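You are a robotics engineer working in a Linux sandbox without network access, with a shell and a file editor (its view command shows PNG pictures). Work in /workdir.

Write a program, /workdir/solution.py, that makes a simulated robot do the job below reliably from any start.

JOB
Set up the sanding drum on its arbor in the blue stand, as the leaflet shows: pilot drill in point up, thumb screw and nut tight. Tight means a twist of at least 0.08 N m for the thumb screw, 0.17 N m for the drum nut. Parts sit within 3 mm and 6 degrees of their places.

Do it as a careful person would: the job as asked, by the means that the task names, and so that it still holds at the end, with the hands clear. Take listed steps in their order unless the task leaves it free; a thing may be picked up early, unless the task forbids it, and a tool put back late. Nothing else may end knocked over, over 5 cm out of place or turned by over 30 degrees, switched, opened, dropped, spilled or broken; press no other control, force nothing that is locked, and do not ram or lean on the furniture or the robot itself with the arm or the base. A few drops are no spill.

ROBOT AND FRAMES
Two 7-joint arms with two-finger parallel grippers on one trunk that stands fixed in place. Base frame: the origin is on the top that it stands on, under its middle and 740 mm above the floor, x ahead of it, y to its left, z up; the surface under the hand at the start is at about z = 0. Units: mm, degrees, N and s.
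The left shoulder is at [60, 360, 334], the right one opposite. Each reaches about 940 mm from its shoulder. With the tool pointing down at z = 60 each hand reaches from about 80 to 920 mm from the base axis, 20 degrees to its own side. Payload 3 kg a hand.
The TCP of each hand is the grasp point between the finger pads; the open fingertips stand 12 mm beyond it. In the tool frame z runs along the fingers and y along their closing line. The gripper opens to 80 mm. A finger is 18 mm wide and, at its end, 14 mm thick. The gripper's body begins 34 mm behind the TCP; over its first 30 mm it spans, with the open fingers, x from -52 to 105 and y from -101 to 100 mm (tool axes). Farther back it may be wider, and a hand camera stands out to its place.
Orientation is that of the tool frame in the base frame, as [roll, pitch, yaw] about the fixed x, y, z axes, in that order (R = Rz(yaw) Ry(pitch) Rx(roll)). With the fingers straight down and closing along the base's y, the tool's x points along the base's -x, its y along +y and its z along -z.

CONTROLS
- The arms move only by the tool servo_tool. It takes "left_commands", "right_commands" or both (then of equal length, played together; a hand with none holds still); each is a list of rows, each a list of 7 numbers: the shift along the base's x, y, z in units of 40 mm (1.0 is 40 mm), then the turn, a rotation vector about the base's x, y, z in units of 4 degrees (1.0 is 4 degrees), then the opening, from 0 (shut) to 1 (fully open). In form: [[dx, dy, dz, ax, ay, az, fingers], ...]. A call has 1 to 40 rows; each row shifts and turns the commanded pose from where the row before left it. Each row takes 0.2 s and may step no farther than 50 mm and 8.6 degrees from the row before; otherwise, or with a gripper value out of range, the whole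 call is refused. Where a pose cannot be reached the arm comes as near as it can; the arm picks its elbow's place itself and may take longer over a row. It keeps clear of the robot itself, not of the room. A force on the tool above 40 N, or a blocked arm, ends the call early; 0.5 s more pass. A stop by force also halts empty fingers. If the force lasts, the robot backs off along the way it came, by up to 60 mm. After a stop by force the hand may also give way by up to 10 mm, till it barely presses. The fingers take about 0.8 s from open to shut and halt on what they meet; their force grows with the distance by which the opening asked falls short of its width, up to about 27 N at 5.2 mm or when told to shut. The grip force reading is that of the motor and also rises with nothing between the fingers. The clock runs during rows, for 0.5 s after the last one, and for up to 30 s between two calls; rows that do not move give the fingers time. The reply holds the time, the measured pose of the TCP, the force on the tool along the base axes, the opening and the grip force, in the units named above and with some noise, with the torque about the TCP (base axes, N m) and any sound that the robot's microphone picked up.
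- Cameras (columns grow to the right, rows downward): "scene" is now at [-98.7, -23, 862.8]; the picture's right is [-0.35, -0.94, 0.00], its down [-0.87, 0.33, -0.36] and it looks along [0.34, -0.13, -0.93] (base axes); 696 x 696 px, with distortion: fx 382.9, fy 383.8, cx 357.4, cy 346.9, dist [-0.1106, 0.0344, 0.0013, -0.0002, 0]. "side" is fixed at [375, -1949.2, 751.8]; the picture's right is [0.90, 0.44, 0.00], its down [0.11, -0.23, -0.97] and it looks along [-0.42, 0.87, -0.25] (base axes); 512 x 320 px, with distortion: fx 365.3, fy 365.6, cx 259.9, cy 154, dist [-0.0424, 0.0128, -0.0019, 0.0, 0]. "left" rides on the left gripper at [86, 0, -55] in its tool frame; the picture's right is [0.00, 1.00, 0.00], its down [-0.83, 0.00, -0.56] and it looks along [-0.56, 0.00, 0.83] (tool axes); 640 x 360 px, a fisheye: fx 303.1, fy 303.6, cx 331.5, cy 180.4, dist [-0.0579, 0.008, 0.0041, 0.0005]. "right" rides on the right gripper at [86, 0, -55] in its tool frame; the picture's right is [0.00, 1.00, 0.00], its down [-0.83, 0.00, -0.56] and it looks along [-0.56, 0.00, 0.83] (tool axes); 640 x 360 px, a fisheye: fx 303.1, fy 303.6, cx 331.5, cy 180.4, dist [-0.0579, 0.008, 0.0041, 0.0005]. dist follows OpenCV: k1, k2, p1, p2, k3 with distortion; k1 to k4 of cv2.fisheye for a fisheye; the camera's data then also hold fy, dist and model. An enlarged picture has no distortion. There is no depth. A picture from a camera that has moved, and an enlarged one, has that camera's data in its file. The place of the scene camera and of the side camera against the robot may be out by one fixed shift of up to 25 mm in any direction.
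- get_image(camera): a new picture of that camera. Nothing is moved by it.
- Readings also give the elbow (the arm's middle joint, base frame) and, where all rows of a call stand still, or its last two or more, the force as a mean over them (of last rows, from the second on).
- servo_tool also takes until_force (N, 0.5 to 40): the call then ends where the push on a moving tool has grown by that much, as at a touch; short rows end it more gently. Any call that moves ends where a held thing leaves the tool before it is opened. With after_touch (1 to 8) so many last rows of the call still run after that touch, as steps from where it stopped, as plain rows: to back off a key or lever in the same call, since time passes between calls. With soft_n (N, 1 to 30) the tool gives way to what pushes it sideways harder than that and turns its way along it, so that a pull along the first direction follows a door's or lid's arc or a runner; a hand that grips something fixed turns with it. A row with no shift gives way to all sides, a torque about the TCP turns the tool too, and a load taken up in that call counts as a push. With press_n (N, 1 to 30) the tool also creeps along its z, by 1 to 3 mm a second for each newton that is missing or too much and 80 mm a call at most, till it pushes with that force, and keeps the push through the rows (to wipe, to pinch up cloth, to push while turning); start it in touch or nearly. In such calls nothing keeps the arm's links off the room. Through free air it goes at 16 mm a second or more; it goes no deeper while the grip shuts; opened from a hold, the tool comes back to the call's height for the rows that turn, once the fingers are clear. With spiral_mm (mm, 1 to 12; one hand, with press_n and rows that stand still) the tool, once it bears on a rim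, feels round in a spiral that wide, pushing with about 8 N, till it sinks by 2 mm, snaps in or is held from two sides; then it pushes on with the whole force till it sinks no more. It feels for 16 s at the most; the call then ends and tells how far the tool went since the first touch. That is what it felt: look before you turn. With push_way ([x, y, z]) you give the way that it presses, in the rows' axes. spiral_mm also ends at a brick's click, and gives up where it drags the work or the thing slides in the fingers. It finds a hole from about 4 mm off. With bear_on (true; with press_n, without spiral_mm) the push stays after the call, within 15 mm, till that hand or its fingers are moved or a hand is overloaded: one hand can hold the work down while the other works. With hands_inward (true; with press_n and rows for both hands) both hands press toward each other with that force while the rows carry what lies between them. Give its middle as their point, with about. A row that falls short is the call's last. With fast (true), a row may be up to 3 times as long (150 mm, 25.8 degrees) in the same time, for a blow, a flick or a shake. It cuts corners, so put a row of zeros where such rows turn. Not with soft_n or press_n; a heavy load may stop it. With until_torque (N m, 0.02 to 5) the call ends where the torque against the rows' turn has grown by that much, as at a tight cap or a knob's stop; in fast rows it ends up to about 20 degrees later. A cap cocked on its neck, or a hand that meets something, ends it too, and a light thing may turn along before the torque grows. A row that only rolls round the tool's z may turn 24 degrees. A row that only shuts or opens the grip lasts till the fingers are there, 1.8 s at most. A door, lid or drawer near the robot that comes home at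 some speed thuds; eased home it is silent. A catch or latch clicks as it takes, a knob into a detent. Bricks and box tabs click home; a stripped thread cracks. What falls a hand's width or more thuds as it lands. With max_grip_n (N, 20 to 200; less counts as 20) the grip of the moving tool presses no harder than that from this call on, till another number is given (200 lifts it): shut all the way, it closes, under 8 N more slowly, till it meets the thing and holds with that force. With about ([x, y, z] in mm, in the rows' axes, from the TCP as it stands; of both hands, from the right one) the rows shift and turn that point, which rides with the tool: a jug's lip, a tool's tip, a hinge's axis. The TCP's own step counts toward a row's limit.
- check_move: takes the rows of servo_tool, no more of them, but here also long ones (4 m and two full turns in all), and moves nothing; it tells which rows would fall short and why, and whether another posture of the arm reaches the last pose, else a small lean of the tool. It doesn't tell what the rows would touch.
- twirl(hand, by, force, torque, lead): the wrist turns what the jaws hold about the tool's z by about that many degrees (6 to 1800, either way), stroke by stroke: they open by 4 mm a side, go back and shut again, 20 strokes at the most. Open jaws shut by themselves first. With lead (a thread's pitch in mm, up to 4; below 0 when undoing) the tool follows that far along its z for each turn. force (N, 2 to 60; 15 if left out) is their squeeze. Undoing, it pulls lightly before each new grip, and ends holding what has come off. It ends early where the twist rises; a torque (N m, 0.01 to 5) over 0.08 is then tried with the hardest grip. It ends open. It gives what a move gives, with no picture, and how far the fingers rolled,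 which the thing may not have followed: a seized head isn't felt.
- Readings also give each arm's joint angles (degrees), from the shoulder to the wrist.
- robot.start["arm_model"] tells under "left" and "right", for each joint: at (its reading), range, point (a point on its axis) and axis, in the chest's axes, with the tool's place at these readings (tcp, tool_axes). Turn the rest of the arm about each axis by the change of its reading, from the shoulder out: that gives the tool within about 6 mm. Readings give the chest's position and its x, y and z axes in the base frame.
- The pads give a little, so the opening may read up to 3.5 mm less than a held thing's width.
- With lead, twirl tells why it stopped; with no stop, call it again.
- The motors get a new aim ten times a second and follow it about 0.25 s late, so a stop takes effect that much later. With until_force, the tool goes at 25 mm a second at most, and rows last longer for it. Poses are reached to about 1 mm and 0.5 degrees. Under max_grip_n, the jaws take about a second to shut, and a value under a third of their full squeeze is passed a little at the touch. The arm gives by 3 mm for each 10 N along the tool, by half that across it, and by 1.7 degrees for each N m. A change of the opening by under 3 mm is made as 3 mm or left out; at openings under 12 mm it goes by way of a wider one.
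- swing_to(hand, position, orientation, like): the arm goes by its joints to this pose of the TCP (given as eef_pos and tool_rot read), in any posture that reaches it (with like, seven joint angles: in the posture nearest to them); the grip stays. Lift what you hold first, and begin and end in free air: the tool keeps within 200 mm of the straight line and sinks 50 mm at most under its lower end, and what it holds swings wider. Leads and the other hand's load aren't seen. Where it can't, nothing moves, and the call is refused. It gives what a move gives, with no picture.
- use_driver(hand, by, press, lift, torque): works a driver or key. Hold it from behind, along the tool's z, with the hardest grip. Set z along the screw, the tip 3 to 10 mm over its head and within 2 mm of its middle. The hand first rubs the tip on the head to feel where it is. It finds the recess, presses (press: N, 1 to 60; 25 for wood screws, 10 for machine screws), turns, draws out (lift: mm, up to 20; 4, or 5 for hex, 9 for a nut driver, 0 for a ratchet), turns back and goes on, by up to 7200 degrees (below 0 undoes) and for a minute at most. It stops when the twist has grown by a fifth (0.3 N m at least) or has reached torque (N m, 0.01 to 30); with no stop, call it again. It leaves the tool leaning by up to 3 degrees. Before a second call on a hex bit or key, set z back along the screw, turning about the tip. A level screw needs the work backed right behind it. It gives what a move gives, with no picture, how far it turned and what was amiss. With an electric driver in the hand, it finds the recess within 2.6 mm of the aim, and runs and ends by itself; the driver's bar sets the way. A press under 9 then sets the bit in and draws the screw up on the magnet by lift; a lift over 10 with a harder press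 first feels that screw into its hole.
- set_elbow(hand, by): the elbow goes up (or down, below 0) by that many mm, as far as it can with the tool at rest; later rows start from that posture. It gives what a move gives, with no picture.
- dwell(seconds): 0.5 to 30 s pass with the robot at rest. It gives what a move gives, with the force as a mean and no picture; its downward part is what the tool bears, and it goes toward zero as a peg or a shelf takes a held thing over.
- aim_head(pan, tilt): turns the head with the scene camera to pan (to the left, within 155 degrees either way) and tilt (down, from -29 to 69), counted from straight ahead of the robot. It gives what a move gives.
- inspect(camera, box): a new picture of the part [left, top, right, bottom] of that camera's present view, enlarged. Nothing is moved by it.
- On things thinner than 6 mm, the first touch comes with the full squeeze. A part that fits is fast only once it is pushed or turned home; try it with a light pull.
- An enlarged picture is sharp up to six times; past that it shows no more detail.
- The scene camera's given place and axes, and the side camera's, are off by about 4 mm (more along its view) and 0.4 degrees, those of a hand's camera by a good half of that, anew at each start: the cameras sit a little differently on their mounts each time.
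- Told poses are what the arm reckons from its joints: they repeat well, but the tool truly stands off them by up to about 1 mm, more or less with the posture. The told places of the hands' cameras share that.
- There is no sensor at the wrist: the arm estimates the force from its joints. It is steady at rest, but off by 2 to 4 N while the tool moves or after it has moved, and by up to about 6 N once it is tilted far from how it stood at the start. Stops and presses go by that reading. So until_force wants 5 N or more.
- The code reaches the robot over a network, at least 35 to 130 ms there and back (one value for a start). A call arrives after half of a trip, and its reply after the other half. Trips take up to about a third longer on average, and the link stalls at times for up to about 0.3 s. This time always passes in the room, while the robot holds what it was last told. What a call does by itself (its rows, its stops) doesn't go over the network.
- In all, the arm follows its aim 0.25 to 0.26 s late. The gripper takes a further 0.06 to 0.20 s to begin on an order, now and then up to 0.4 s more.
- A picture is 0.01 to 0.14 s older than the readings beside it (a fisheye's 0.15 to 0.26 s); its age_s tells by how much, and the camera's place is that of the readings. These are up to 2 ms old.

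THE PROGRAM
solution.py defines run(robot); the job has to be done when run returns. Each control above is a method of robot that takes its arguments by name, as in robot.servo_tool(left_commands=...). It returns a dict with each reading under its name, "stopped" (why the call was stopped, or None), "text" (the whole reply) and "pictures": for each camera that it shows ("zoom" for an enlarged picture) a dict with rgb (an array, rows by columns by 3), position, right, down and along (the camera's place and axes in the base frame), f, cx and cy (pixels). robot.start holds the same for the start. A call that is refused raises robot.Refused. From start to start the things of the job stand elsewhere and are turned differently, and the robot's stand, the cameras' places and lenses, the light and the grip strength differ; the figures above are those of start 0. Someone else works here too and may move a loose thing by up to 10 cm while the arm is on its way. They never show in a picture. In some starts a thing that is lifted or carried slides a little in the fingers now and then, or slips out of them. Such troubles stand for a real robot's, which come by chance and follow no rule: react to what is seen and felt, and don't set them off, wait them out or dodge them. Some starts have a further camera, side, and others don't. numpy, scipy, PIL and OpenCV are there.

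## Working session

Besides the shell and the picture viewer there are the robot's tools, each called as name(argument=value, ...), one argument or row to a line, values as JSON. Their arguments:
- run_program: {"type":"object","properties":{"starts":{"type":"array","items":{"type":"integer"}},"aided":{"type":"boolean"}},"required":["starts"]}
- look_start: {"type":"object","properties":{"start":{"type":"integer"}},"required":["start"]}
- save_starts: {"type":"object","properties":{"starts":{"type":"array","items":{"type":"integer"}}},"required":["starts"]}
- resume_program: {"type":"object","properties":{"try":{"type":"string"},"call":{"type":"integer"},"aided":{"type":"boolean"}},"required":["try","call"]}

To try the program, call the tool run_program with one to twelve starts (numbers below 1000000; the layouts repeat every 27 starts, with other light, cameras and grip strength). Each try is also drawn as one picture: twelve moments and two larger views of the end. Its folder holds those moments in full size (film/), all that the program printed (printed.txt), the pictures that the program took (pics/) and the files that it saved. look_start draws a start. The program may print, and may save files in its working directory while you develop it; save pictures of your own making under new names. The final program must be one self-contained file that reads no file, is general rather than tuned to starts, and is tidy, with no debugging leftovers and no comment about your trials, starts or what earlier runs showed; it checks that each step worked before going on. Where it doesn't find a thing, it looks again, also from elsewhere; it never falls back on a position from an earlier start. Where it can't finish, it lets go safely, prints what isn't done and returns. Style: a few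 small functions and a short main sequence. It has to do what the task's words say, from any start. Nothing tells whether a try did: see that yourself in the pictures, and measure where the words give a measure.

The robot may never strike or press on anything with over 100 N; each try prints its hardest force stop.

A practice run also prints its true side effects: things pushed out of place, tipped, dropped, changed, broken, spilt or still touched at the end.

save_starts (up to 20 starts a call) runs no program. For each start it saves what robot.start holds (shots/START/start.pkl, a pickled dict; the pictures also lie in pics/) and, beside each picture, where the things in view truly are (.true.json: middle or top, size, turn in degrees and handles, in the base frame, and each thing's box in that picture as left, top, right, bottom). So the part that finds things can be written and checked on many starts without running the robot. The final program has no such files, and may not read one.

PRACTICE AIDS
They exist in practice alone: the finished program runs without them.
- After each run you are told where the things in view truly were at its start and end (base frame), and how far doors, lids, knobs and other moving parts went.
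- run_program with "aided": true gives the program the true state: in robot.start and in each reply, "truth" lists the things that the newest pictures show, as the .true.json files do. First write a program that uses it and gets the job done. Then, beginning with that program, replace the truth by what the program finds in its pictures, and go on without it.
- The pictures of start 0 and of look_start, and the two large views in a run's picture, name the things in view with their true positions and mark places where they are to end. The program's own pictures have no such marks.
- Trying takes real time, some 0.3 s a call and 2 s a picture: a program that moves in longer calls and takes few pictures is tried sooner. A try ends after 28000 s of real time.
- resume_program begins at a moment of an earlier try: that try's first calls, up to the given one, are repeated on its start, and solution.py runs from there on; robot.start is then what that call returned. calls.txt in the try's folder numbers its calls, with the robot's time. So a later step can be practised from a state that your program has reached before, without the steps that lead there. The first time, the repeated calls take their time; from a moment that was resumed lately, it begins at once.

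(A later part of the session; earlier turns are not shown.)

```bash
cd /workdir && cat src/d_bench.py src/e_handling.py
```

```text
# ---------------------------------------------------------------- the bench, and getting about over it

PARTS = [ARBOR, DRILL, SCREW, WIDE_WASHER, RING, RING, RING, SLEEVE, BRASS_WASHER, NUT]
FLOORS = {ARBOR: (0, 8), SCREW: (22,), WIDE_WASHER: (0, 6, 12), RING: (0, 8), SLEEVE: (0, 8), BRASS_WASHER: (0, 6, 12), NUT: (0, 8)}
ARM_BASE, POST = Shape("arm", [(88, 0), (88, 400)]), Shape("post", [(55, 0), (55, 500)])
ROBOT = np.concatenate([Thing(shape, p).skin()[::5] for shape, p in
                        ((ARM_BASE, SHOULDER - 12 * X), (ARM_BASE, SHOULDER * [0.8, -1, 1]), (POST, np.zeros(3)))])


def hand_boxes(opening):
    """The least and greatest x, |y| and z of a finger's tip and root, the gripper's body, the camera and the wrist."""
    y = opening / 2
    return np.array([[[-9, y, -10], [9, y + 14, 12]], [[-11, y, -35], [11, y + 25, -10]], [[-22, 0, -155], [22, 101, -35]],
                     [[-52, 0, -110], [112, 18, -42]], [[-50, 0, -270], [50, 50, -103]]])


def gaps(points, p, R, boxes):
    """How far each of the hand's boxes is from the nearest of the points."""
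    local = (points[norm(points - (p - 110 * R[:, 2])) < 210] - p) @ R
    local[:, 1] = abs(local[:, 1])
    low, high = boxes.transpose(1, 0, 2)[:, :, None]
    return norm(np.maximum(np.maximum(low - local, local - high), 0)).min(1, initial=99)


def arm_gap(points, p, R, wrist, forearm):
    """How far the wrist and the forearm are from the bench, and from the nearest of the points that are not the robot's."""
    side = unit(np.cross(p - wrist, R[:, 2]))
    balls = wrist + np.array([65 * side, -65 * side, 0 * side, -90 * forearm, -180 * forearm])
    near = points[(points[:, 0] > 150) & (norm(points - wrist) < 270)]
    return min(norm(near[:, None] - balls).min(initial=999), balls[:, 2].min()) - 58


def headroom(p, R, boxes):
    """How far those of the hand's boxes are above the bench."""
    return p[2] + ((boxes[..., ::2] * R[2, ::2]).min(1).sum(1) - boxes[:, 1, 1] * abs(R[2, 1])).min()


def risk(poses, points, opening, passing=False):
    """Nought for poses that are easy to reach and well clear of the points, infinite for impossible ones.

    At work the fingers may come close to things; in passing they have to keep well away, and have nothing between them."""
    boxes, worst = hand_boxes(opening), 0
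    boxes[:2, 0, 1] *= not passing
    for p, R in poses:
        wrist, forearm, joints = posture(p, R)
        if strain(joints) == np.inf or passing and headroom(p, R, boxes) < 40:
            return np.inf
        room = min(*gaps(points, p, R, boxes) + np.array([8, 8, 0, 0, 0]) * (not passing), headroom(p, R, boxes[2:]) + 5,
                   arm_gap(points, p, R, wrist, forearm))
        if room < 8.5:
            return np.inf
        worst = max(worst, strain(joints) + max(25 - room, 0) / 3)
    return worst


def safer_way(start, end, points, opening, step=40):
    """The corners of the safer of the way round the upper corner and the straight one, and its risk."""
    corner = (at_height(start[0], end[0][2]), start[1]) if end[0][2] > start[0][2] else (at_height(end[0], start[0][2]), end[1])
    ways = [start, corner, end], [start, end]
    risks = [risk(through(way, step), points, opening) for way in ways]
    best = int(risks[1] + 0.5 < risks[0])
    return ways[best], risks[best]


class Bench:
    """Knows where the stand, the parts and the obstacles are, and takes the hand safely among them.

    A part is loose, then placed (let go at its goal, but not checked yet), and then mounted."""

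    def __init__(self, hand):
        self.hand, self.loose, self.placed, self.mounted, self.decoys, self.tried = hand, [], None, [], [], []
        self.stand, self.low, self.block, self.fixed = None, np.zeros((0, 3)), np.zeros((0, 3)), ROBOT
        self.lanes, self.latest = cycle([(360, -625), (320, -675), (390, -585)]), []

    def imagine(self, without):
        """The bench as it would be without some things."""
        other = copy(self)
        other.loose, other.mounted = ([thing for thing in things if thing not in without] for things in (self.loose, self.mounted))
        other.stand, other.placed = (None if thing in without else thing for thing in (self.stand, self.placed))
        return other

    def assembly(self):
        return [thing for thing in (self.stand, *self.mounted, self.placed) if thing]

    def obstacles(self, without=()):
        things = self.assembly() + self.loose
        return np.concatenate([self.fixed, self.block] + [thing.skin() for thing in things if thing not in without])

    def go(self, p, R):
        """Takes the hand to a pose: directly where that is wide open, else high over everything."""
        hand, points = self.hand, self.obstacles()
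        way, width = [(hand.p, hand.R), (p, R)], max(hand.width, hand.opening)
        if headroom(p, R, hand_boxes(width)[2:]) < 5:
            raise Failed("the hand would touch the bench")
        if hand.held or risk(through(way, 13), points, width, passing=True) > 3.7:
            self.follow(through(safer_way(way[0], self.overhead(*way[0]), points, hand.width, 13)[0]), rest=0)
            self.cross(*self.overhead(p, R))
            way = safer_way((hand.p, hand.R), (p, R), points, hand.width, 13)[0]
        self.follow(through(way))
        if not hand.is_at(p, R, 4):
            log('short', hand.p - p, rotvec(R @ hand.R.T), posture(p, R)[2])
            raise Failed("the arm does not reach its aim")

    def cross(self, p, R):
        """Swings the arm into an easy posture at a pose overhead; where it finds no way, it goes by stages."""
        hand = self.hand
        for stages in ([], [], [0.5], [0, 0.33, 0.67, 1]):
            rolls = [posture(*pose)[2][6] for pose in ((hand.p, hand.R), (p, R))]
            spots = [self.overhead(hand.p + share * (p - hand.p), down(0))[0] + 50 * Z for share in stages]
            poses = [(spot, down(bearing(spot - SHOULDER) - np.interp(share, (0, 1), rolls))) for spot, share in zip(spots, stages)]
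            try:
                for pose in (*poses, (p, R)):
                    if stopped := hand.note(swing(hand.robot, "right", *pose, posture(*pose)[2])):
                        raise Failed(stopped)
                return
            except hand.robot.Refused:
                log('REFUSED', stages, hand.p, p, posture(p, R)[2])
                with suppress(hand.robot.Refused):
                    hand.note(hand.robot.set_elbow(hand="right", by=200))
        raise Failed("the arm finds no way to its aim")

    def overhead(self, p, R):
        """A pose high over the bench, near the given one, that is easy to reach."""
        outward = np.array([max(p[0], 220), p[1], 0]) - SHOULDER
        height = 295 + (max(self.hand.held.p[2] - 15, 0) if self.hand.held else 0)
        spots = [at_height(SHOULDER + unit(outward) * (np.clip(norm(outward), 300, 440) + more), height) for more in range(0, 121, 40)]
        return min(spots, key=lambda spot: max(strain(posture(spot, R)[2]), 0.5)), R

    def follow(self, poses, **options):
        if stopped := self.hand.play(poses, **options):
            raise Failed(stopped)

    def view(self, point, radius, others=(), apart=42, slope=58, side=None):
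        """A picture of the point from about that slope, and from that side or one well apart from those of the other views."""
        hand, choices, points = self.hand, [], self.obstacles()
        around = points[norm((points - point)[:, :2]) > max(25, radius - 15)] - point
        around = around[norm(around) < 150]
        for yaw, lean, offset in product(range(0, 360, 20), range(-15, 50, 15), ((0, 0, 95), (0, 0, 150), (0, 0, 220), (-70, 0, 55))):
            R, distance = down(yaw, lean), norm(offset - hand.eye)
            p = point - R @ offset
            sight = unit(p + R @ hand.eye - point)
            nearest = min([apart] + [angle_between(sight, view.origin - point) for view in others])
            hidden = ((around @ sight > 10) & (norm(np.cross(around, sight)) < 12)).any()
            wish = (apart - nearest) / 4 + abs(90 - angle_between(sight, Z) - slope) / 6 + max(distance / 40, radius / 4 - distance / 12)
            wish += 0 if side is None else angle_between(sight * [1, 1, 0], side) / 4
            choices.append((wish + 10 * hidden + norm(rotvec(R @ hand.R.T)) / 90, p, R))
        best, width = (np.inf,), max(hand.width, hand.opening)
        for cost, p, R in sorted(choices, key=lambda choice: choice[0]):
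            cost += 3 * risk([(p, R)], points, width, passing=True) if cost < best[0] else 0
            cost += safer_way((p, R), self.overhead(p, R), points, width)[1] if cost < best[0] else 0
            best = min(best, (cost, p, R), key=lambda choice: choice[0])
        if best[0] == np.inf:
            raise Failed("there is no room to look")
        self.go(*best[1:])
        return hand.look(point, radius)

    def views(self, point, radius, slope=58):
        first = self.view(point, radius, slope=slope)
        self.latest = [first, self.view(point, radius, [first], slope=slope)]
        return self.latest

    def survey(self):
        """Looks the whole bench over, and notes the obstacles and the parts that are not mounted yet."""
        hand, views, (x, first) = self.hand, [], next(self.lanes)
        for y in range(first, first + 801, 160):
            self.go(np.array([x, y, 375.0]), down(90, 10))
            middle = hand.lens["cx"], hand.lens["cy"]
            views += [hand.enlarge(middle, box) for box in ([-0.73, -0.55, 0.035, 0.215], [-0.035, -0.55, 0.73, 0.215])]
        if not self.stand:
            self.find_stand(Survey(views))
            for view in views:
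                view.correct(hand.mount)
        survey = Survey(views)
        self.low, tall = survey.obstacles(self.stand.p[0] + 110)
        self.fixed = np.concatenate([ROBOT, tall])
        self.find_parts(survey)

    def find_stand(self, survey):
        """Finds the stand, and learns from six views of it how the camera sits on its mount."""
        for stand in sorted(survey.search(STAND, (0,)), key=lambda thing: -thing.match)[:2]:
            top, views = at_height(stand.p, STAND.height), []
            lean = np.interp(norm(at_height(top, 0) - SHOULDER), (190, 250), (35, 20))
            for roll, distance in ((-100, 70), (-100, 150), (0, 150), (0, 70), (100, 70), (100, 150)):
                R = down(bearing(top - SHOULDER), lean) @ turn(Z, roll)
                self.go(top - distance * R[:, 2], R)
                views.append(self.hand.look(top, 26))
            stand = max((fit(Thing(STAND, at_height(top, 0), turn(Z, yaw)), views[:1], [3, 3, 3, 0, 0, 8]) for yaw in (-110, -90, -70)),
                        key=lambda thing: thing.match)
            stands = [fit(Thing(STAND, at_height(top, 0), stand.R), [view], [3, 3, 3, 0, 0, 2]) for view in views]
            log('stands', [round(one.match, 2) for one in stands], bearing(stand.R[:, 0]))
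            if np.median([one.match for one in stands]) > 0.3:
                self.hand.mount, place = camera_mount(views, stands)
                self.stand = Thing(STAND, place, turn(Z, np.median([wrap(bearing(one.R[:, 0]) + 90, 60) for one in stands]) - 90))
                log('stand', self.stand, self.hand.mount)
                return
        raise Failed("the stand was not found")

    def find_parts(self, survey):
        wanted = PARTS[len(self.mounted):]
        found = [thing for shape in FLOORS if shape in wanted for thing in survey.search(shape, FLOORS[shape])]
        self.loose = []
        for thing in sorted(found, key=lambda thing: -thing.match):
            rivals = [other for other in self.loose if other.shape is not BRASS_WASHER or thing.shape is not RING] + [self.stand]
            rivals += [other for other in self.decoys if other.shape is thing.shape]
            vacant = all(norm((thing.p - other.p)[:2]) > 12 for other in rivals)
            if vacant and thing.match > 0.45 and thing.p[2] > -6 and len(self.all(thing.shape)) < wanted.count(thing.shape):
                self.loose.append(thing)
                log('found', thing)
        for thing in self.loose:
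            self.low = self.low[norm((self.low - thing.p)[:, :2]) > thing.shape.radius + 5]
        for screw in self.all(SCREW) * (DRILL in wanted):
            self.find_drill(screw)

    def find_drill(self, screw):
        """The drill stands in the same block as the thumb screw, and hardly shows from above."""
        around = np.mgrid[-75:76:10, -75:76:10].reshape(2, -1).T
        self.block = columns(screw.p[:2] + around[norm(around) < 75], 112)
        drill = drill_near(screw.p, self.views(at_height(screw.p, 65), 90, slope=50))
        along = turn(Z, bearing(drill.p - screw.p))[:2, :2]
        self.block = columns(drill.p[:2] + np.mgrid[-70:71:5, -20:21:5].reshape(2, -1).T @ along.T, 34)
        self.loose.append(drill)
        log('found', drill)

    def all(self, shape):
        return [thing for thing in self.loose if thing.shape is shape]
# ---------------------------------------------------------------- picking up and putting down

# For each shape: its width between the pads, and how far above its bottom the fingertips go.
HOLDS = {ARBOR: (16, 90), DRILL: (6, 79), SCREW: (18, 14.6), WIDE_WASHER: (46.8, 0.4), RING: (37.6, 2), SLEEVE: (43, 26),
         BRASS_WASHER: (34, 0.4), NUT: (23.8, 3), FINGERTIPS: (13, 0)}
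IN_BLOCK = DRILL, SCREW
PAD = np.mgrid[-9:10, 0:1, -6:13].reshape(3, -1).T
YAWS, LEANS = np.arange(0, 360, 10), (0, 10, -10, 20, 30, 40, 45, 50)


def opening_for(shape):
    return HOLDS[shape][0] + 11


def held_at(shape, yaw, lean):
    """The shape in the tool's frame, when the fingers come at it with that yaw and lean."""
    R = down(yaw, lean)
    pad = PAD @ R.T
    lift = HOLDS[shape][1] - pad[:, 2].min()
    touching = pad[pad[:, 2] + lift < shape.height]
    return Thing(shape, np.zeros(3)).within(at_height(-touching.mean(0), lift), R)


def tool_for(held, thing, height=0):
    """The tool's pose that has the held shape so high over the thing's place, along its axis."""
    R = thing.R @ held.R.T
    return thing.at(height) - R @ held.p, R


def hover(held, thing, gap):
    """The pose from which the fingers go down to the thing; close to the arm's base they come along their own line."""
    p, R = tool_for(held, thing)
    slant = np.interp(norm((p - SHOULDER)[:2]), (200, 260), (1, 0)) * (thing.shape not in IN_BLOCK and thing.p[2] < 20)
    return p + (thing.shape.height - HOLDS[thing.shape][1] + gap) * unit((1 - slant) * thing.R[:, 2] - slant * R[:, 2]), R


def pick_risk(bench, thing, held, points):
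    p, R = tool_for(held, thing)
    opening, above = opening_for(thing.shape), hover(held, thing, 42)
    tips, close = hand_boxes(opening)[:1], risk([(p, R), hover(held, thing, 20), above], points, opening)
    if headroom(p, R, tips) < -0.2 or close == np.inf:
        return np.inf
    clutter = max(5 - gaps(bench.low, p, R, tips)[0], 0)
    tried = sum(norm(rotvec(R @ other.T)) < 25 for other in bench.tried)
    return clutter + 4 * tried + max(close, safer_way(above, bench.overhead(*above), points, opening)[1])


def lookout(held, goal, height):
    """A pose beside the goal from which the camera sees it steeply, past the held thing."""
    p, R = tool_for(held, goal, height)
    aside = max(86 * norm(R[:2, 0]) - 55 * R[2, 0] - 35, 28)
    return p - aside * unit(R[:, 0] * [1, 1, 0]) * goal.R[2, 2], R


def place_risks(bench, held, goal, stroke=0):
    """The risk of putting the held shape at the goal, for each way round; stroke is how far it must be free to turn."""
    points = bench.obstacles(without=bench.assembly() if goal.p[2] > 30 else ())
    risks = [risk([tool_for(held, goal.spun(yaw)), tool_for(held, goal.spun(yaw), 50), lookout(held, goal.spun(yaw), 95)], points,
                  opening_for(held.shape)) for yaw in YAWS]
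    return maximum_filter(risks, stroke // 10 + 1, mode="wrap")


def plan_grip(bench, thing, goal, spin_costs=0, stroke=0):
    """The hold that is safest for both picking the thing up and putting it at the goal, or None; and its cost."""
    best, points = (None, np.inf), bench.obstacles(without=[thing])
    for lean in LEANS:
        if abs(lean) / 4 < best[1]:
            places = place_risks(bench.imagine(without=[thing]), held_at(thing.shape, 0, lean), goal, stroke)
            for yaw in YAWS:
                held = held_at(thing.shape, yaw, lean)
                askew = (0, 3, 9, np.inf)[abs(yaw % 60 - 30) // 10] if thing.shape is NUT else 0
                cost = abs(lean) / 4 + askew + (np.roll(places, -yaw // 10) + spin_costs).min()
                if cost < best[1]:
                    cost += pick_risk(bench, thing, held, points) + norm(rotvec(tool_for(held, thing)[1] @ bench.hand.R.T)) / 360
                    best = min(best, (held, cost), key=lambda choice: choice[1])
    log('plan', thing.shape.name, best[1], best[0] and angle_between(best[0].R[:, 2], -Z))
    return best


def examine(bench, thing):
    """Looks closely at a loose thing from two sides and corrects its pose."""
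    views = bench.views(thing.at(0.7 * thing.shape.height), 14 + thing.shape.size)
    seen = refit(thing, views)
    log('examined', seen)
    if seen.match < 0.22:
        bench.decoys.append(thing)
        raise Failed(f"the {thing.shape.name} is not where it was seen")
    if seen.tilt < 3 and abs(seen.p[2]) < 1.5:
        seen = fit(Thing(seen.shape, at_height(seen.p, 0), turn(Z, bearing(seen.R[:, 0]))), views, [0.5, 0.5, 0, 0, 0, 0])
    thing.p, thing.R, thing.match = seen.p, seen.R, seen.match


def take_hold(bench, thing, held):
    """Goes over the thing, looks once more, and shuts the fingers on it."""
    hand, shape = bench.hand, thing.shape
    bench.tried.append(tool_for(held, thing)[1])
    hand.opening = opening_for(shape)
    bench.go(*hover(held, thing, 42))
    bench.follow(line((hand.p, hand.R), hover(held, thing, 20), 15))
    view = hand.look(thing.at(0.7 * shape.height), 12 + shape.size)
    seen = fit(thing, [view], [1, 1, 0, 0, 0, 0], thing.R)
    log('last look', seen, seen.match / thing.match, seen.p - thing.p)
    if seen.match < 0.45 * thing.match and thing in bench.loose:
        raise Failed(f"the {shape.name} has moved")
    if norm(seen.p - thing.p) < 2:
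        seen.p = (seen.p + thing.p) / 2
    hand.settle(*hover(held, seen, 6))
    to_touch = 2 * (shape.height < 5 and seen.p[2] < 0.1)
    for _ in range(2):
        short = hand.feel_to(*tool_for(held, seen, -to_touch)) - to_touch
        log('short', short)
        if short < 2:
            break
    else:
        raise Failed(f"something is in the fingers' way at the {shape.name}")
    if to_touch or short > 0.7:
        hand.move(hand.p + 0.7 * seen.R[:, 2])
    hand.grip(0, 20 if shape in (RING, SLEEVE) else 200)
    hand.held, hand.seen = seen.within(hand.p, hand.R), None
    hand.held.p[1] = 0
    if shape is NUT:
        hand.held = hand.held.spun(wrap(bearing(Y @ hand.held.R), 60))
    log('gripped', hand.width, hand.held.p)
    check_hold(hand)


def pick(bench, thing, held):
    hand = bench.hand
    take_hold(bench, thing, held)
    bench.loose.remove(thing)
    hand.origin = hand.held.moved(hand.p, hand.R)
    bench.follow(line((hand.p, hand.R), hover(held, hand.origin, 30), 12))
    check_grip(hand)


def check_grip(hand):
    if not -5 < hand.width - HOLDS[hand.held.shape][0] < 1.2:
        name, hand.held = hand.held.shape.name, None
        raise Failed(f"the {name} is not between the fingers")


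def check_hold(hand):
    """Looks how the thing sits between the fingers, and takes in any clear change since the last look."""
    check_grip(hand)
    before, shape = hand.seen or hand.held, hand.held.shape
    thing, middle = before.moved(hand.p, hand.R), 0.5 * shape.height
    view = hand.look(hand.held.moved(hand.p, hand.R).at(middle), 12 + shape.size)
    tilt = 0.5 if shape.height > 50 else 2
    near, far = (fit(thing, [view], [doubt, 0.3, 1.5 * doubt, 0.3, tilt * doubt, 0], hand.R) for doubt in (0.6, 2.5))
    seen = (far if far.match > near.match + 0.06 else near).within(hand.p, hand.R)
    shift, angle = seen.at(middle) - before.at(middle), angle_between(seen.R[:, 2], before.R[:, 2])
    change = max(norm(np.cross(shift, unit(before.at(middle) - hand.eye))) / 0.8, angle / (0.7 + tilt))
    if change > (1 if hand.seen else 2) and shape is not DRILL:
        hand.held = Thing(shape, hand.held.p + seen.p - before.p, seen.R @ before.R.T @ hand.held.R, seen.match)
    if change > 1 or not hand.seen:
        hand.seen = seen
    log('in hand', hand.held.moved(hand.p, hand.R), 'change', change, shift, angle, near.match, far.match, 'w', hand.width, hand)


def gap_to(hand, goal):
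    """How far the held thing still is from its goal, along the goal's axis."""
    return (hand.held.moved(hand.p, hand.R).p - goal.p) @ goal.R[:, 2]


def slide_in(hand, goal, height=0, slack=2, twists=()):
    """Brings the held thing down to that height over its goal; where it catches, tries the twists and then a spiral."""
    axis = goal.R[:, 2]
    press = dict(rest=4, press_n=7, push_way=(-axis).tolist())
    hand.feel_to(*tool_for(hand.held, goal, height))
    log('slid', gap_to(hand, goal) - height)
    for angle in (*twists, None):
        caught = gap_to(hand, goal)
        if caught < height + slack:
            break
        if angle:
            hand.move(*tool_for(hand.held, goal.spun(angle), caught), **press)
        else:
            hand.play([], spiral_mm=3, **press)
        if height + slack < gap_to(hand, goal) < caught - 1.5:
            hand.feel_to(hand.p + (height - gap_to(hand, goal)) * axis)
        log('twisted', angle, gap_to(hand, goal) - height)
    check_grip(hand)
    return gap_to(hand, goal) < height + slack


def let_go(bench):
    """Opens the fingers and draws them back."""
    hand = bench.hand
    held, thing = hand.held, hand.held.moved(hand.p, hand.R)
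    hand.grip(opening_for(held.shape))
    hand.held = None
    bench.follow(line((hand.p, hand.R), hover(held, thing, 45), 15))


def free_spot(bench):
    """The clearest place on the bench within easy reach, out of the way of the hand that turns the thumb screw."""
    cells = BENCH[::12, ::12].reshape(-1, 2)
    x, y = (cells - bench.stand.p[:2]).T
    cells = cells[(abs(norm(cells - SHOULDER[:2]) - 430) < 110) & (cells[:, 0] > 150) & ((abs(x) > 140) | (y > 0)) & (np.hypot(x, y) > 190)]
    room = cKDTree(np.concatenate([bench.low, bench.obstacles()])[:, :2]).query(cells)[0]
    return at_height(cells[room.argmax()], 0)


def put_down(bench):
    """Stands the held thing on a free spot, or back in the block."""
    hand, shape = bench.hand, bench.hand.held.shape
    goal = hand.origin if shape in IN_BLOCK else Thing(shape, free_spot(bench))
    goal = goal.spun(YAWS[(place_risks(bench, hand.held, goal) + 0.1 * (YAWS > 0)).argmin()])
    bench.go(*tool_for(hand.held, goal, 45))
    check_hold(hand)
    hand.settle(*tool_for(hand.held, goal, 36 if shape in IN_BLOCK else 15))
    slide_in(hand, goal, -3, 6 if shape in IN_BLOCK else 20)
    let_go(bench)
    bench.loose.append(goal)
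    log('put down', goal)


def set_aside(bench, thing):
    examine(bench, thing)
    held, _ = plan_grip(bench, thing, Thing(thing.shape, free_spot(bench)))
    if not held:
        raise Failed(f"the {thing.shape.name} cannot be gripped")
    pick(bench, thing, held)
    put_down(bench)


def is_threaded(bench):
    """Whether the held thing is round the drill or the spindle, so that lifting it might pull the arbor out of the stand."""
    thing = bench.hand.held.moved(bench.hand.p, bench.hand.R)
    return bool(bench.mounted) and thing.shape not in IN_BLOCK and norm((thing.p - bench.stand.p)[:2]) < 8 and thing.p[2] < 195


def back_off(bench):
    """After a mishap: draws the hand back, and puts down what comes with it."""
    hand = bench.hand
    with suppress(Failed):
        if hand.held:
            check_grip(hand)
            if is_threaded(bench) or hand.feel_to(hand.p + 60 * (hand.R @ hand.held.R)[:, 2]) > 50:
                return let_go(bench)
            bench.placed = None
            return put_down(bench)
    hand.grip(max(hand.width + 10, 30))
    hand.held = None
    hand.feel_to(hand.p + 40 * unit(Z * -hand.R[2, 2] - 0.3 * hand.R[:, 2]))
```

```bash
cd /workdir && cat src/f_steps.py; cat plan.py diag.py mk.sh res.sh
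```

```text
# ---------------------------------------------------------------- the job

# The leaflet's steps: each part, and its height over the arbor's lower end.
STEPS = [(ARBOR, 0), (DRILL, 34), (SCREW, 42), (WIDE_WASHER, 58.5), (RING, 61.5), (RING, 73.5), (RING, 85.5), (SLEEVE, 61.5),
         (BRASS_WASHER, 97.5), (NUT, 100.5)]
ARBOR_SEAT, HOLE_HEIGHT, DRILL_POINT = 55, 42, 144
STACKED = WIDE_WASHER, RING, SLEEVE, BRASS_WASHER
TIGHT = {SCREW: 0.08, NUT: 0.17}
STROKE = {SCREW: 40, NUT: 80}


def side_hole(arbor, yaw=0):
    return Thing(SIDE_HOLE, arbor.at(HOLE_HEIGHT), arbor.R @ turn(Z, yaw) @ turn(Y, 90))


def hole_contrast(hole, view):
    """How much brighter the lower half of the ring round the hole is than both the hole and the hub."""
    if not view.shows(hole.at(13), 60) or abs(wrap(bearing(hole.R[:, 2]) - bearing(view.origin - hole.p))) > 52:
        return np.nan
    angle = np.radians(np.arange(-100, 101, 5))
    arcs = [np.c_[r * np.cos(a), r * np.sin(a), np.sqrt(out ** 2 - (r * np.sin(a)) ** 2)]
            for r, a, out in ((4.1, angle, 13.6), (1.2, angle, 13), (7, 0.7 * angle, 13))]
    points = np.array(arcs)[:, None] + np.outer([-0.7, 0.2, 1.1], X)[:, None]
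    u, v = np.moveaxis(view.pixels(hole.p + points @ hole.R.T).round().astype(int), -1, 0)
    ring, core, hub = colours(view.rgb[v, u])[..., 0]
    return np.minimum(ring - [core, hub], 0.45).mean(-1).min(0).max()


def turn_to_hole(bench, arbor, side=None):
    """Looks round the arbor for its side hole and turns its x axis there, or else to a side that could not be seen."""
    views, yaws, contrast = [], np.arange(0, 360, 2), np.full(180, np.nan)
    while len(views) < 5 and not (contrast > 0.2).any():
        views.append(bench.view(arbor.at(HOLE_HEIGHT), 28, views, apart=75, slope=35, side=None if views else side))
        seen = fit(arbor, views[-1:], [0.7, 0.7, 0, 0, 0, 0])
        contrast = np.fmax(contrast, [hole_contrast(side_hole(seen, yaw), views[-1]) for yaw in yaws])
        log('hole', np.nanmax(contrast), wrap(yaws[np.nanargmax(contrast)] + bearing(arbor.R[:, 0])), np.isnan(contrast).sum() * 2, seen)
    likely = np.maximum(np.nan_to_num(contrast, nan=0.07), 0) ** 3
    arbor.R = arbor.spun(yaws[gaussian_filter1d(likely, 4, mode="wrap").argmax()]).R


def goal_of(bench, shape, seat):
    """Where a part belongs, what holds it there, and how far along its axis it is clear of that."""
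    if shape is ARBOR:
        return Thing(ARBOR, bench.stand.at(ARBOR_SEAT), bench.stand.R), bench.stand, 36
    spindle = Thing(SPINDLE, at_height(bench.mounted[0].p, ARBOR_SEAT), bench.stand.R)
    if shape is SCREW:
        return Thing(SCREW, side_hole(spindle).at(3), side_hole(spindle).R), side_hole(spindle), 18
    return Thing(shape, spindle.at(seat)), spindle, 86 if shape is DRILL else DRILL_POINT + 4 - seat


def deepest(held, goal, holder):
    """How far over its goal the fingers have to leave a part, so that they stay clear of the stand and the drill's point."""
    if held.shape in (ARBOR, DRILL, SCREW):
        return 2.5 if held.shape is SCREW else -1.5
    upright = -held.R[2, 2]
    return max(holder.at(DRILL_POINT)[2] - (33 - 3 * np.sqrt(max(1 - upright ** 2, 0)) + held.p[2]) / upright - goal.p[2], 0)


def plan(bench, thing, goal):
    """The best hold for taking the thing to its goal, and its cost."""
    if thing.shape is ARBOR:
        return plan_grip(bench, thing, goal, np.where(YAWS % 60, np.inf, 8 * (YAWS > 0)))
    return plan_grip(bench, thing, goal, stroke=STROKE.get(thing.shape, 0))


def clear_the_stand(bench):
    """Sets aside the parts that would be hard to get at with the arbor and the drill in the stand."""
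    for thing in [thing for thing in bench.loose if thing.shape not in (ARBOR, *IN_BLOCK)]:
        later = bench.imagine(without=[other for other in bench.loose if other is not thing])
        later.mounted = [Thing(DRUM, bench.stand.at(ARBOR_SEAT))]
        cost = plan(later, thing, Thing(thing.shape, bench.stand.at(160)))[1]
        if cost > 13 and cost > 5 + plan_grip(bench, thing, Thing(thing.shape, free_spot(bench)))[1] and thing in bench.loose:
            set_aside(bench, uncover(bench, thing))


def covers(bench, thing):
    return [other for other in bench.loose if other.at(other.shape.height)[2] > thing.at(thing.shape.height)[2] - 3
            and other is not thing and norm((other.p - thing.p)[:2]) < other.shape.radius + thing.shape.radius - 4]


def uncover(bench, thing):
    for cover in covers(bench, thing):
        set_aside(bench, cover)
    return thing


def choose(bench, goal):
    """The loose part for the goal that lies freest; if there is none, it may be under another, or at the goal already."""
    if bench.all(goal.shape):
        return uncover(bench, min(bench.all(goal.shape), key=lambda one: len(covers(bench, one)) - one.match))
    for thing in [thing for thing in bench.loose if thing.shape.height < 5 < thing.p[2]]:
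        set_aside(bench, thing)
    bench.decoys, bench.placed = [], goal
    raise Failed(f"no {goal.shape.name} was found")


def make_room(bench, thing, goal):
    """Sets aside the part that keeps the hand from the thing or its goal, or else the thing itself, for a better hold."""
    others = [other for other in bench.loose if other is not thing and other.shape not in IN_BLOCK]
    for other in sorted(others, key=lambda one: min(norm(one.p - thing.p), norm(one.p - goal.p))):
        if plan(bench.imagine(without=[other]), thing, goal)[0]:
            return set_aside(bench, other)
    set_aside(bench, max(others, key=lambda one: one.shape.height) if thing.shape in IN_BLOCK else thing)


def fetch(bench, goal):
    """Picks up the part that belongs at the goal, and returns the goal turned to suit the hand."""
    for _ in range(3):
        thing = choose(bench, goal)
        if thing.p[2] < 40:
            examine(bench, thing)
            if goal.shape is ARBOR:
                turn_to_hole(bench, thing)
        held, _ = plan(bench, thing, goal)
        if held:
            pick(bench, thing, held)
            risks = place_risks(bench, bench.hand.held, goal, STROKE.get(goal.shape, 0))
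            risks = np.minimum(risks, 99) + (np.where(YAWS % 60, np.inf, 8 * (YAWS > 0)) if goal.shape is ARBOR else 0)
            log('place risks', risks.min(), YAWS[risks.argmin()], (risks < 99).sum())
            if risks.min() < 99:
                return goal.spun(YAWS[risks.argmin()])
            put_down(bench)
        else:
            make_room(bench, thing, goal)
    raise Failed(f"there is no room to take the {goal.shape.name} to its place")


def aim(bench, goal, holder, height):
    """Lines the held thing up so high over its goal, going by a last look at it and at the holder; returns the true goal."""
    hand = bench.hand
    bench.go(*lookout(hand.held, goal, height + 8))
    check_hold(hand)
    seen = fit(holder, [hand.look(holder.at(holder.shape.height), 12 + holder.shape.radius)], [1.2, 1.2, 0, 0, 0, 0], holder.R)
    log('holder', seen, seen.p - holder.p)
    if seen.match > 0.18:
        goal = goal.moved(seen.p - holder.p)
    hand.move(*tool_for(hand.held, goal, height + 8), rest=0)
    hand.settle(*tool_for(hand.held, goal, height))
    return goal


def put_in(bench, place, holder, clear):
    """Fetches a part and slides it to its place, with a new aim if it catches early; returns the goal as the hand sees it."""
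    hand, shape, goal = bench.hand, place.shape, fetch(bench, place)
    twists = [sign * angle for angle in range(5, 31, 5) for sign in (1, -1) if shape is ARBOR]
    for _ in range(3):
        aimed = aim(bench, goal, holder, clear)
        bench.placed = place
        if shape in (*STACKED, NUT):
            mouth = tool_for(hand.held, aimed, (shape.height if shape is SLEEVE else holder.at(SPINDLE.height)[2] - goal.p[2]) + 2)
            if hand.feel_to(*mouth) < 2:
                hand.settle(*mouth)
        if slide_in(hand, aimed, deepest(hand.held, aimed, holder), {ARBOR: 4, DRILL: 5, SCREW: 4, NUT: 9}.get(shape, 6), twists):
            return aimed
        if is_threaded(bench):
            break
        hand.feel_to(hand.p + (clear - gap_to(hand, aimed)) * aimed.R[:, 2])
        bench.placed = None
    raise Failed(f"the {shape.name} does not go into its place")


def press_down(bench, holder):
    """Pushes a part that has caught on the spindle down with both fingertips."""
    hand, goal = bench.hand, Thing(FINGERTIPS, holder.at(90))
    costs = np.array([place_risks(bench, held_at(FINGERTIPS, 0, lean), goal) + abs(lean) / 4 for lean in LEANS])
    lean, yaw = np.unravel_index(costs.argmin(), costs.shape)
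    tips, goal = held_at(FINGERTIPS, 0, LEANS[lean]), goal.spun(YAWS[yaw])
    hand.opening = opening_for(FINGERTIPS)
    bench.go(*tool_for(tips, goal, 75))
    hand.settle(*tool_for(tips, goal, 60))
    for force in (8, 20):
        short = hand.feel_to(*tool_for(tips, goal, deepest(tips, goal, holder)), force=force)
        log('pressed', short)
    hand.move(*tool_for(tips, goal, 75), step=15)


def take_again(bench, goal, holder):
    """Takes hold of a part that is on its way into place, and pushes it on; returns the goal turned to suit the hand."""
    caught = bench.placed
    height = max((caught.p - goal.p) @ goal.R[:, 2], deepest(held_at(goal.shape, 0, 0), goal, holder))
    thing = Thing(goal.shape, goal.at(height), goal.R @ turn(Z, bearing(caught.R[:, 0] @ goal.R)), caught.match)
    held, _ = plan_grip(bench.imagine(without=bench.assembly()), thing, thing, np.where(YAWS, np.inf, 0), STROKE.get(goal.shape, 0))
    if not held:
        raise Failed(f"the {goal.shape.name} cannot be gripped again")
    take_hold(bench, thing, held)
    goal = Thing(goal.shape, goal.p, (bench.hand.R @ bench.hand.held.R))
    slide_in(bench.hand, goal, deepest(bench.hand.held, goal, holder), 9)
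    return goal


def screw_home(bench, goal, lowest):
    """Turns the held thing clockwise, stroke by stroke and pushing lightly, until its twist measures tight."""
    hand, shape, height = bench.hand, goal.shape, gap_to(bench.hand, goal)
    free = place_risks(bench, hand.held, goal) < 9
    back, forth = (10 * sign * max(np.argmin([*np.roll(free, -(sign < 0))[::sign][:10], False]) - 1, 3) for sign in (1, -1))

    def arc(first, last, height):
        angles = np.linspace(first, last, int(abs(last - first) / 7.5) + 2)
        return [tool_for(hand.held, goal.spun(angle), height) for angle in angles]
    bench.follow(arc(0, back, height))
    start, hits = back, 0
    for stroke in range(70):
        end = forth + 10 * (stroke % 4 if shape is NUT else 0)
        poses = arc(start, end, height)
        ease = [tool_for(hand.held, goal.spun(end + angle), height) for angle in (4, 2.5, 1.5, 0.7, 0)]
        if hand.play([0, *arc(start, end + 7, height - 1.5), *ease], start=poses[0], rest=0, max_grip_n=40):
            hand.grip(opening_for(shape) - 3)
            hand.settle(*poses[0])
            continue
        loaded, width = hand.torque, hand.width
        hand.grip(opening_for(shape) - 3)
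        twist = (loaded - hand.torque) @ goal.R[:, 2]
        log('stroke', stroke, start, end, 'twist', twist, width, hand.held.moved(hand.p, hand.R).p - goal.p)
        hits = hits + 1 if twist > TIGHT[shape] else 0
        if hits > 2 or hits and shape is NUT and width > HOLDS[NUT][0] + 0.3:
            return True
        start = end + max((back - end) // 60, 1) * 60 if shape is NUT else back
        height = max(height - 0.5, lowest)
        bench.follow(arc(end, start, height), start=poses[-1], rest=0)
    raise Failed(f"the {shape.name} does not get tight")


def look_for(bench, goal, clear):
    """Looks from two sides for the part at its goal or on its way there; None if it is not there."""
    shape, axis = goal.shape, goal.R[:, 2]
    if shape is DRILL:
        thing, heights = Thing(DRILL_END, goal.p), np.zeros(1)
    else:
        thing, heights = goal, np.arange(-14 if shape is RING else -4, clear, 0.5)
    middle = thing.at(min(heights.mean(), 15) + thing.shape.outside[:, 1].mean())
    views = bench.views(middle, 18 + thing.shape.size, slope=35)
    tries = []
    for one in [thing.spun(angle) for angle in (range(0, 60, 10) if shape is NUT else [0])]:
        rating = sum(agreement(one, view, 0.4, 1)[0](np.pad(np.outer(heights, axis), [(0, 0), (0, 3)])) for view in views)
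        tries.append((rating.max(), one.moved(heights[rating.argmax()] * axis)))
    seen = fit(max(tries, key=lambda one: one[0])[1], views, [0.7, 0.7, 0.7 * (shape is not DRILL), 0.7, 0.7, 3 * (shape is NUT)], goal.R)
    log('confirm', seen, (seen.p - goal.p) @ goal.R)
    if seen.match > 0.18 and (seen.p - goal.p) @ axis > -2.5:
        return seen


def faces_right(bench, arbor):
    """Whether the seated arbor's side hole faces the hand that is to turn the thumb screw."""
    turn_to_hole(bench, arbor, side=bench.stand.R[:, 0])
    turned = 60 * round(bearing(arbor.R[:, 0] @ bench.stand.R) / 60)
    arbor.R = bench.stand.R @ turn(Z, turned)
    return turned == 0


def is_home(thing, place, holder):
    """Whether a part is in its place, or so far down the spindle that the next ones will push it there."""
    sunk = thing.shape in STACKED and thing.at(thing.shape.height)[2] < holder.at(102)[2]
    return sunk or (thing.p - place.p) @ place.R[:, 2] < 2


def mount(bench, shape, seat):
    """One step of the leaflet, checked by looking, and tried anew after each mishap."""
    place, holder, clear = goal_of(bench, shape, seat)
    bench.tried, lost, tight = [], False, False
    for _ in range(10):
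        try:
            if bench.placed:
                bench.placed = look_for(bench, place, clear)
                lost = not bench.placed
            if bench.placed and is_home(bench.placed, place, holder) and (tight or shape not in TIGHT):
                if shape is not ARBOR or faces_right(bench, bench.placed):
                    bench.mounted, bench.placed = [*bench.mounted, bench.placed], None
                    return
                bench.loose, bench.placed = [*bench.loose, bench.placed], None
            if lost:
                bench.survey()
                lost = False
            if bench.placed and shape in STACKED:
                press_down(bench, holder)
                continue
            goal = take_again(bench, place, holder) if bench.placed else put_in(bench, place, holder, clear)
            tight = shape in TIGHT and screw_home(bench, goal, deepest(bench.hand.held, goal, holder))
            let_go(bench)
        except Failed as failure:
            print("Trying again:", failure)
            back_off(bench)
            lost = not bench.placed
    raise Failed(f"the {shape.name} could not be mounted")


def centre_arbor(bench):
    """Tightening the nut leaves the arbor at one end of its play in the socket; this turns it back to the middle."""
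    place, holder, _ = goal_of(bench, *STEPS[-1])
    bench.placed = bench.mounted[-1]
    goal = take_again(bench, place, holder)
    bench.follow([tool_for(bench.hand.held, goal.spun(angle), gap_to(bench.hand, goal)) for angle in (1, 2, 3, 4)])
    let_go(bench)


def park_left(robot):
    """Takes the left hand out of the right one's way."""
    p, R = pose_in(robot.start, "left")
    robot.servo_tool(left_commands=rows_through([(p, R), *line((p, R), (np.array([400.0, 330, 400]), R))], FULL_OPENING))
    swing(robot, "left", np.array([130.0, 800, 400]), down(80), [-80, -10, 0, 125, 0, 65, 0])


def run(robot):
    park_left(robot)
    bench = Bench(Hand(robot))
    try:
        bench.hand.move(np.array([400, bench.hand.p[1], 380]))
        bench.survey()
        for _ in range(4):
            try:
                clear_the_stand(bench)
                break
            except Failed as failure:
                print("Trying again:", failure)
                back_off(bench)
                bench.survey()
        for shape, seat in STEPS:
            mount(bench, shape, seat)
        centre_arbor(bench)
        print("The sanding drum is set up.")
    except Failed as failure:
        back_off(bench)
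        print(f"Stopped: {failure}. Not done:", ", ".join(shape.name for shape, _ in STEPS[len(bench.mounted):]))
    with suppress(Failed):
        bench.go(*bench.overhead(np.array([400, -450, 0]), down(0)))
"offline: can every part of every layout be gripped and placed?"
from off import *
import sol
class H: R=down(0); width=80; p=np.array([400,-200,300.]); held=None
def bench_for(s):
    T=devlog.things(s); D={'T':T}; S=tr(D,'pilot drill')[0]*[1,1,0]+[50,-195,0]
    b=Bench(H()); b.stand=Thing(STAND,S,turn(Z,-90))
    cells=np.mgrid[S[0]+110:S[0]+420:15,-800:400:15].reshape(2,-1).T; h=np.zeros(len(cells))
    for t in T:
        if t['name']=='leaflet':
            l=(cells-t['centre'][:2])@turn(Z,t['yaw']+90)[:2,:2]; h=np.maximum(h,np.clip(2*(l[:,0]+96),0,270)*(abs(l[:,1])<215))
    h[cells[:,0]>S[0]+390]=475; cells,h=cells[h>0],h[h>0]
    b.fixed=np.concatenate([ROBOT,columns(cells,h)])
    for t in T:
        for sh in PARTS:
            if t['name']==sh.name:
                c=np.array(t['centre'],float); b.loose.append(Thing(sh,c-Z*(55 if sh is DRILL else sh.height/2))); 
                if b.loose[-1].p[2]<1.5: b.loose[-1].p[2]=0
                break
    b.block=columns(b.all(DRILL)[0].p[:2]+np.mgrid[-20:21:5,-70:71:5].reshape(2,-1).T,34); return b
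if __name__=='__main__':
  for s in map(int,sys.argv[1:]):
    b=bench_for(s); S=b.stand; out=[]; t0=time.time()
    def f(r): return '--' if not r[0] else f"{r[1]:.0f}/{angle_between(r[0].R[:,2],-Z):.0f}"
    A=Thing(ARBOR,S.at(55),S.R)
    for t in b.loose:
        if t.shape is ARBOR: out.append('arb '+f(plan(b,t,A))); continue
        later=b.imagine(without=[o for o in b.loose if o is not t and (t.shape not in IN_BLOCK or o.shape is ARBOR or o.shape is DRILL)])
        later.mounted=[A] if t.shape in IN_BLOCK else [Thing(DRUM,S.at(55))]
        g=goal_of(later,t.shape,34)[0] if t.shape in IN_BLOCK else Thing(t.shape,S.at(160))
        r=plan(later,t,g)
        if r[1]>13 or t.shape in IN_BLOCK:
            out.append(f"{t.shape.name.split()[-1]} {f(r)}")
            if t.shape not in IN_BLOCK: out[-1]+=f"{(t.p-S.p)[:2].astype(int)}>{f(plan_grip(b,t,Thing(t.shape,free_spot(b))))}"
    print(s,S.p[:2],'; '.join(out),round(time.time()-t0),flush=True)
from plan import *
def diag(s,sh,xy,b=None,roll=(0,)):
    b=b or bench_for(s); S=b.stand; t=min(b.all(sh),key=lambda o:norm((o.p-S.p)[:2]-xy)); b.loose=[t]
    P=b.obstacles([t]); rows=[]; o=opening_for(sh); B=hand_boxes(o)
    for lean in (0,10,-10,-20,15,20,25,30,35,40,45,50,55):
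        for yaw in range(0,360,5):
          for ro in roll:
            h=held_at(sh,yaw,lean); p,R=tool_for(h,t); R=R@turn(X,ro); g=gaps(P,p,R,B)+[8,8,0,0,0]; w,f,j=posture(p,R); r=np.r_[g,headroom(p,R,B[2:])+5,arm_gap(P,p,R,w,f)]
            rows.append((min(r.min()-8.5,(170.5-j[3])*3,j[5]-5,(145-abs(j[6]+45))),lean,yaw,ro,r.round(),np.round(j),round(pick_risk(b,t,h,P),1)))
    print(s,sh.name,t.p,'n ok',sum(r[-1]<99 for r in rows))
    for r in sorted(rows,key=lambda r:-r[0])[:3]: print('   ',round(r[0],1),*r[1:])
if __name__=='__main__':
  for a in [(13,RING,(-106,69)),(4,NUT,(80,6)),(14,RING,(-133,-209)),(7,RING,(-58,-161)),(4,BRASS_WASHER,(-4,44))]: diag(*a)
# usage: sh mk.sh TAG  -> dev solution.py running a frozen copy of the sources
cd /workdir; python3 -c "
import glob
open('sol.py','w').write('\n\n'.join(open(f).read().rstrip('\n')+'\n' for f in sorted(glob.glob('src/[a-z]_*.py'))))"
mkdir -p frozen; cp sol.py frozen/$1.py; python3 -m pyflakes sol.py 2>/dev/null
cat > solution.py <<EOF
import sys; sys.path.insert(0,'/workdir')
import harness
def run(robot):
    harness.drive(robot,harness.load('/workdir/frozen/$1.py'),'$1')
EOF
# usage: sh res.sh TAG STATE 'python statements using sol, bench'
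sh /workdir/mk.sh $1
cat > /workdir/solution.py <<EOF
import sys; sys.path.insert(0,'/workdir')
import harness, numpy as np
def run(robot):
    sol=harness.load('/workdir/frozen/$1.py')
    def main(r):
        bench=harness.restore(r,sol,'/workdir/logs/$2.state'); hand=bench.hand
        g=vars(sol); g.update(bench=bench,hand=hand,robot=r)
        exec('''$3''',g)
    harness.drive(robot,sol,'$1',main)
EOF
```

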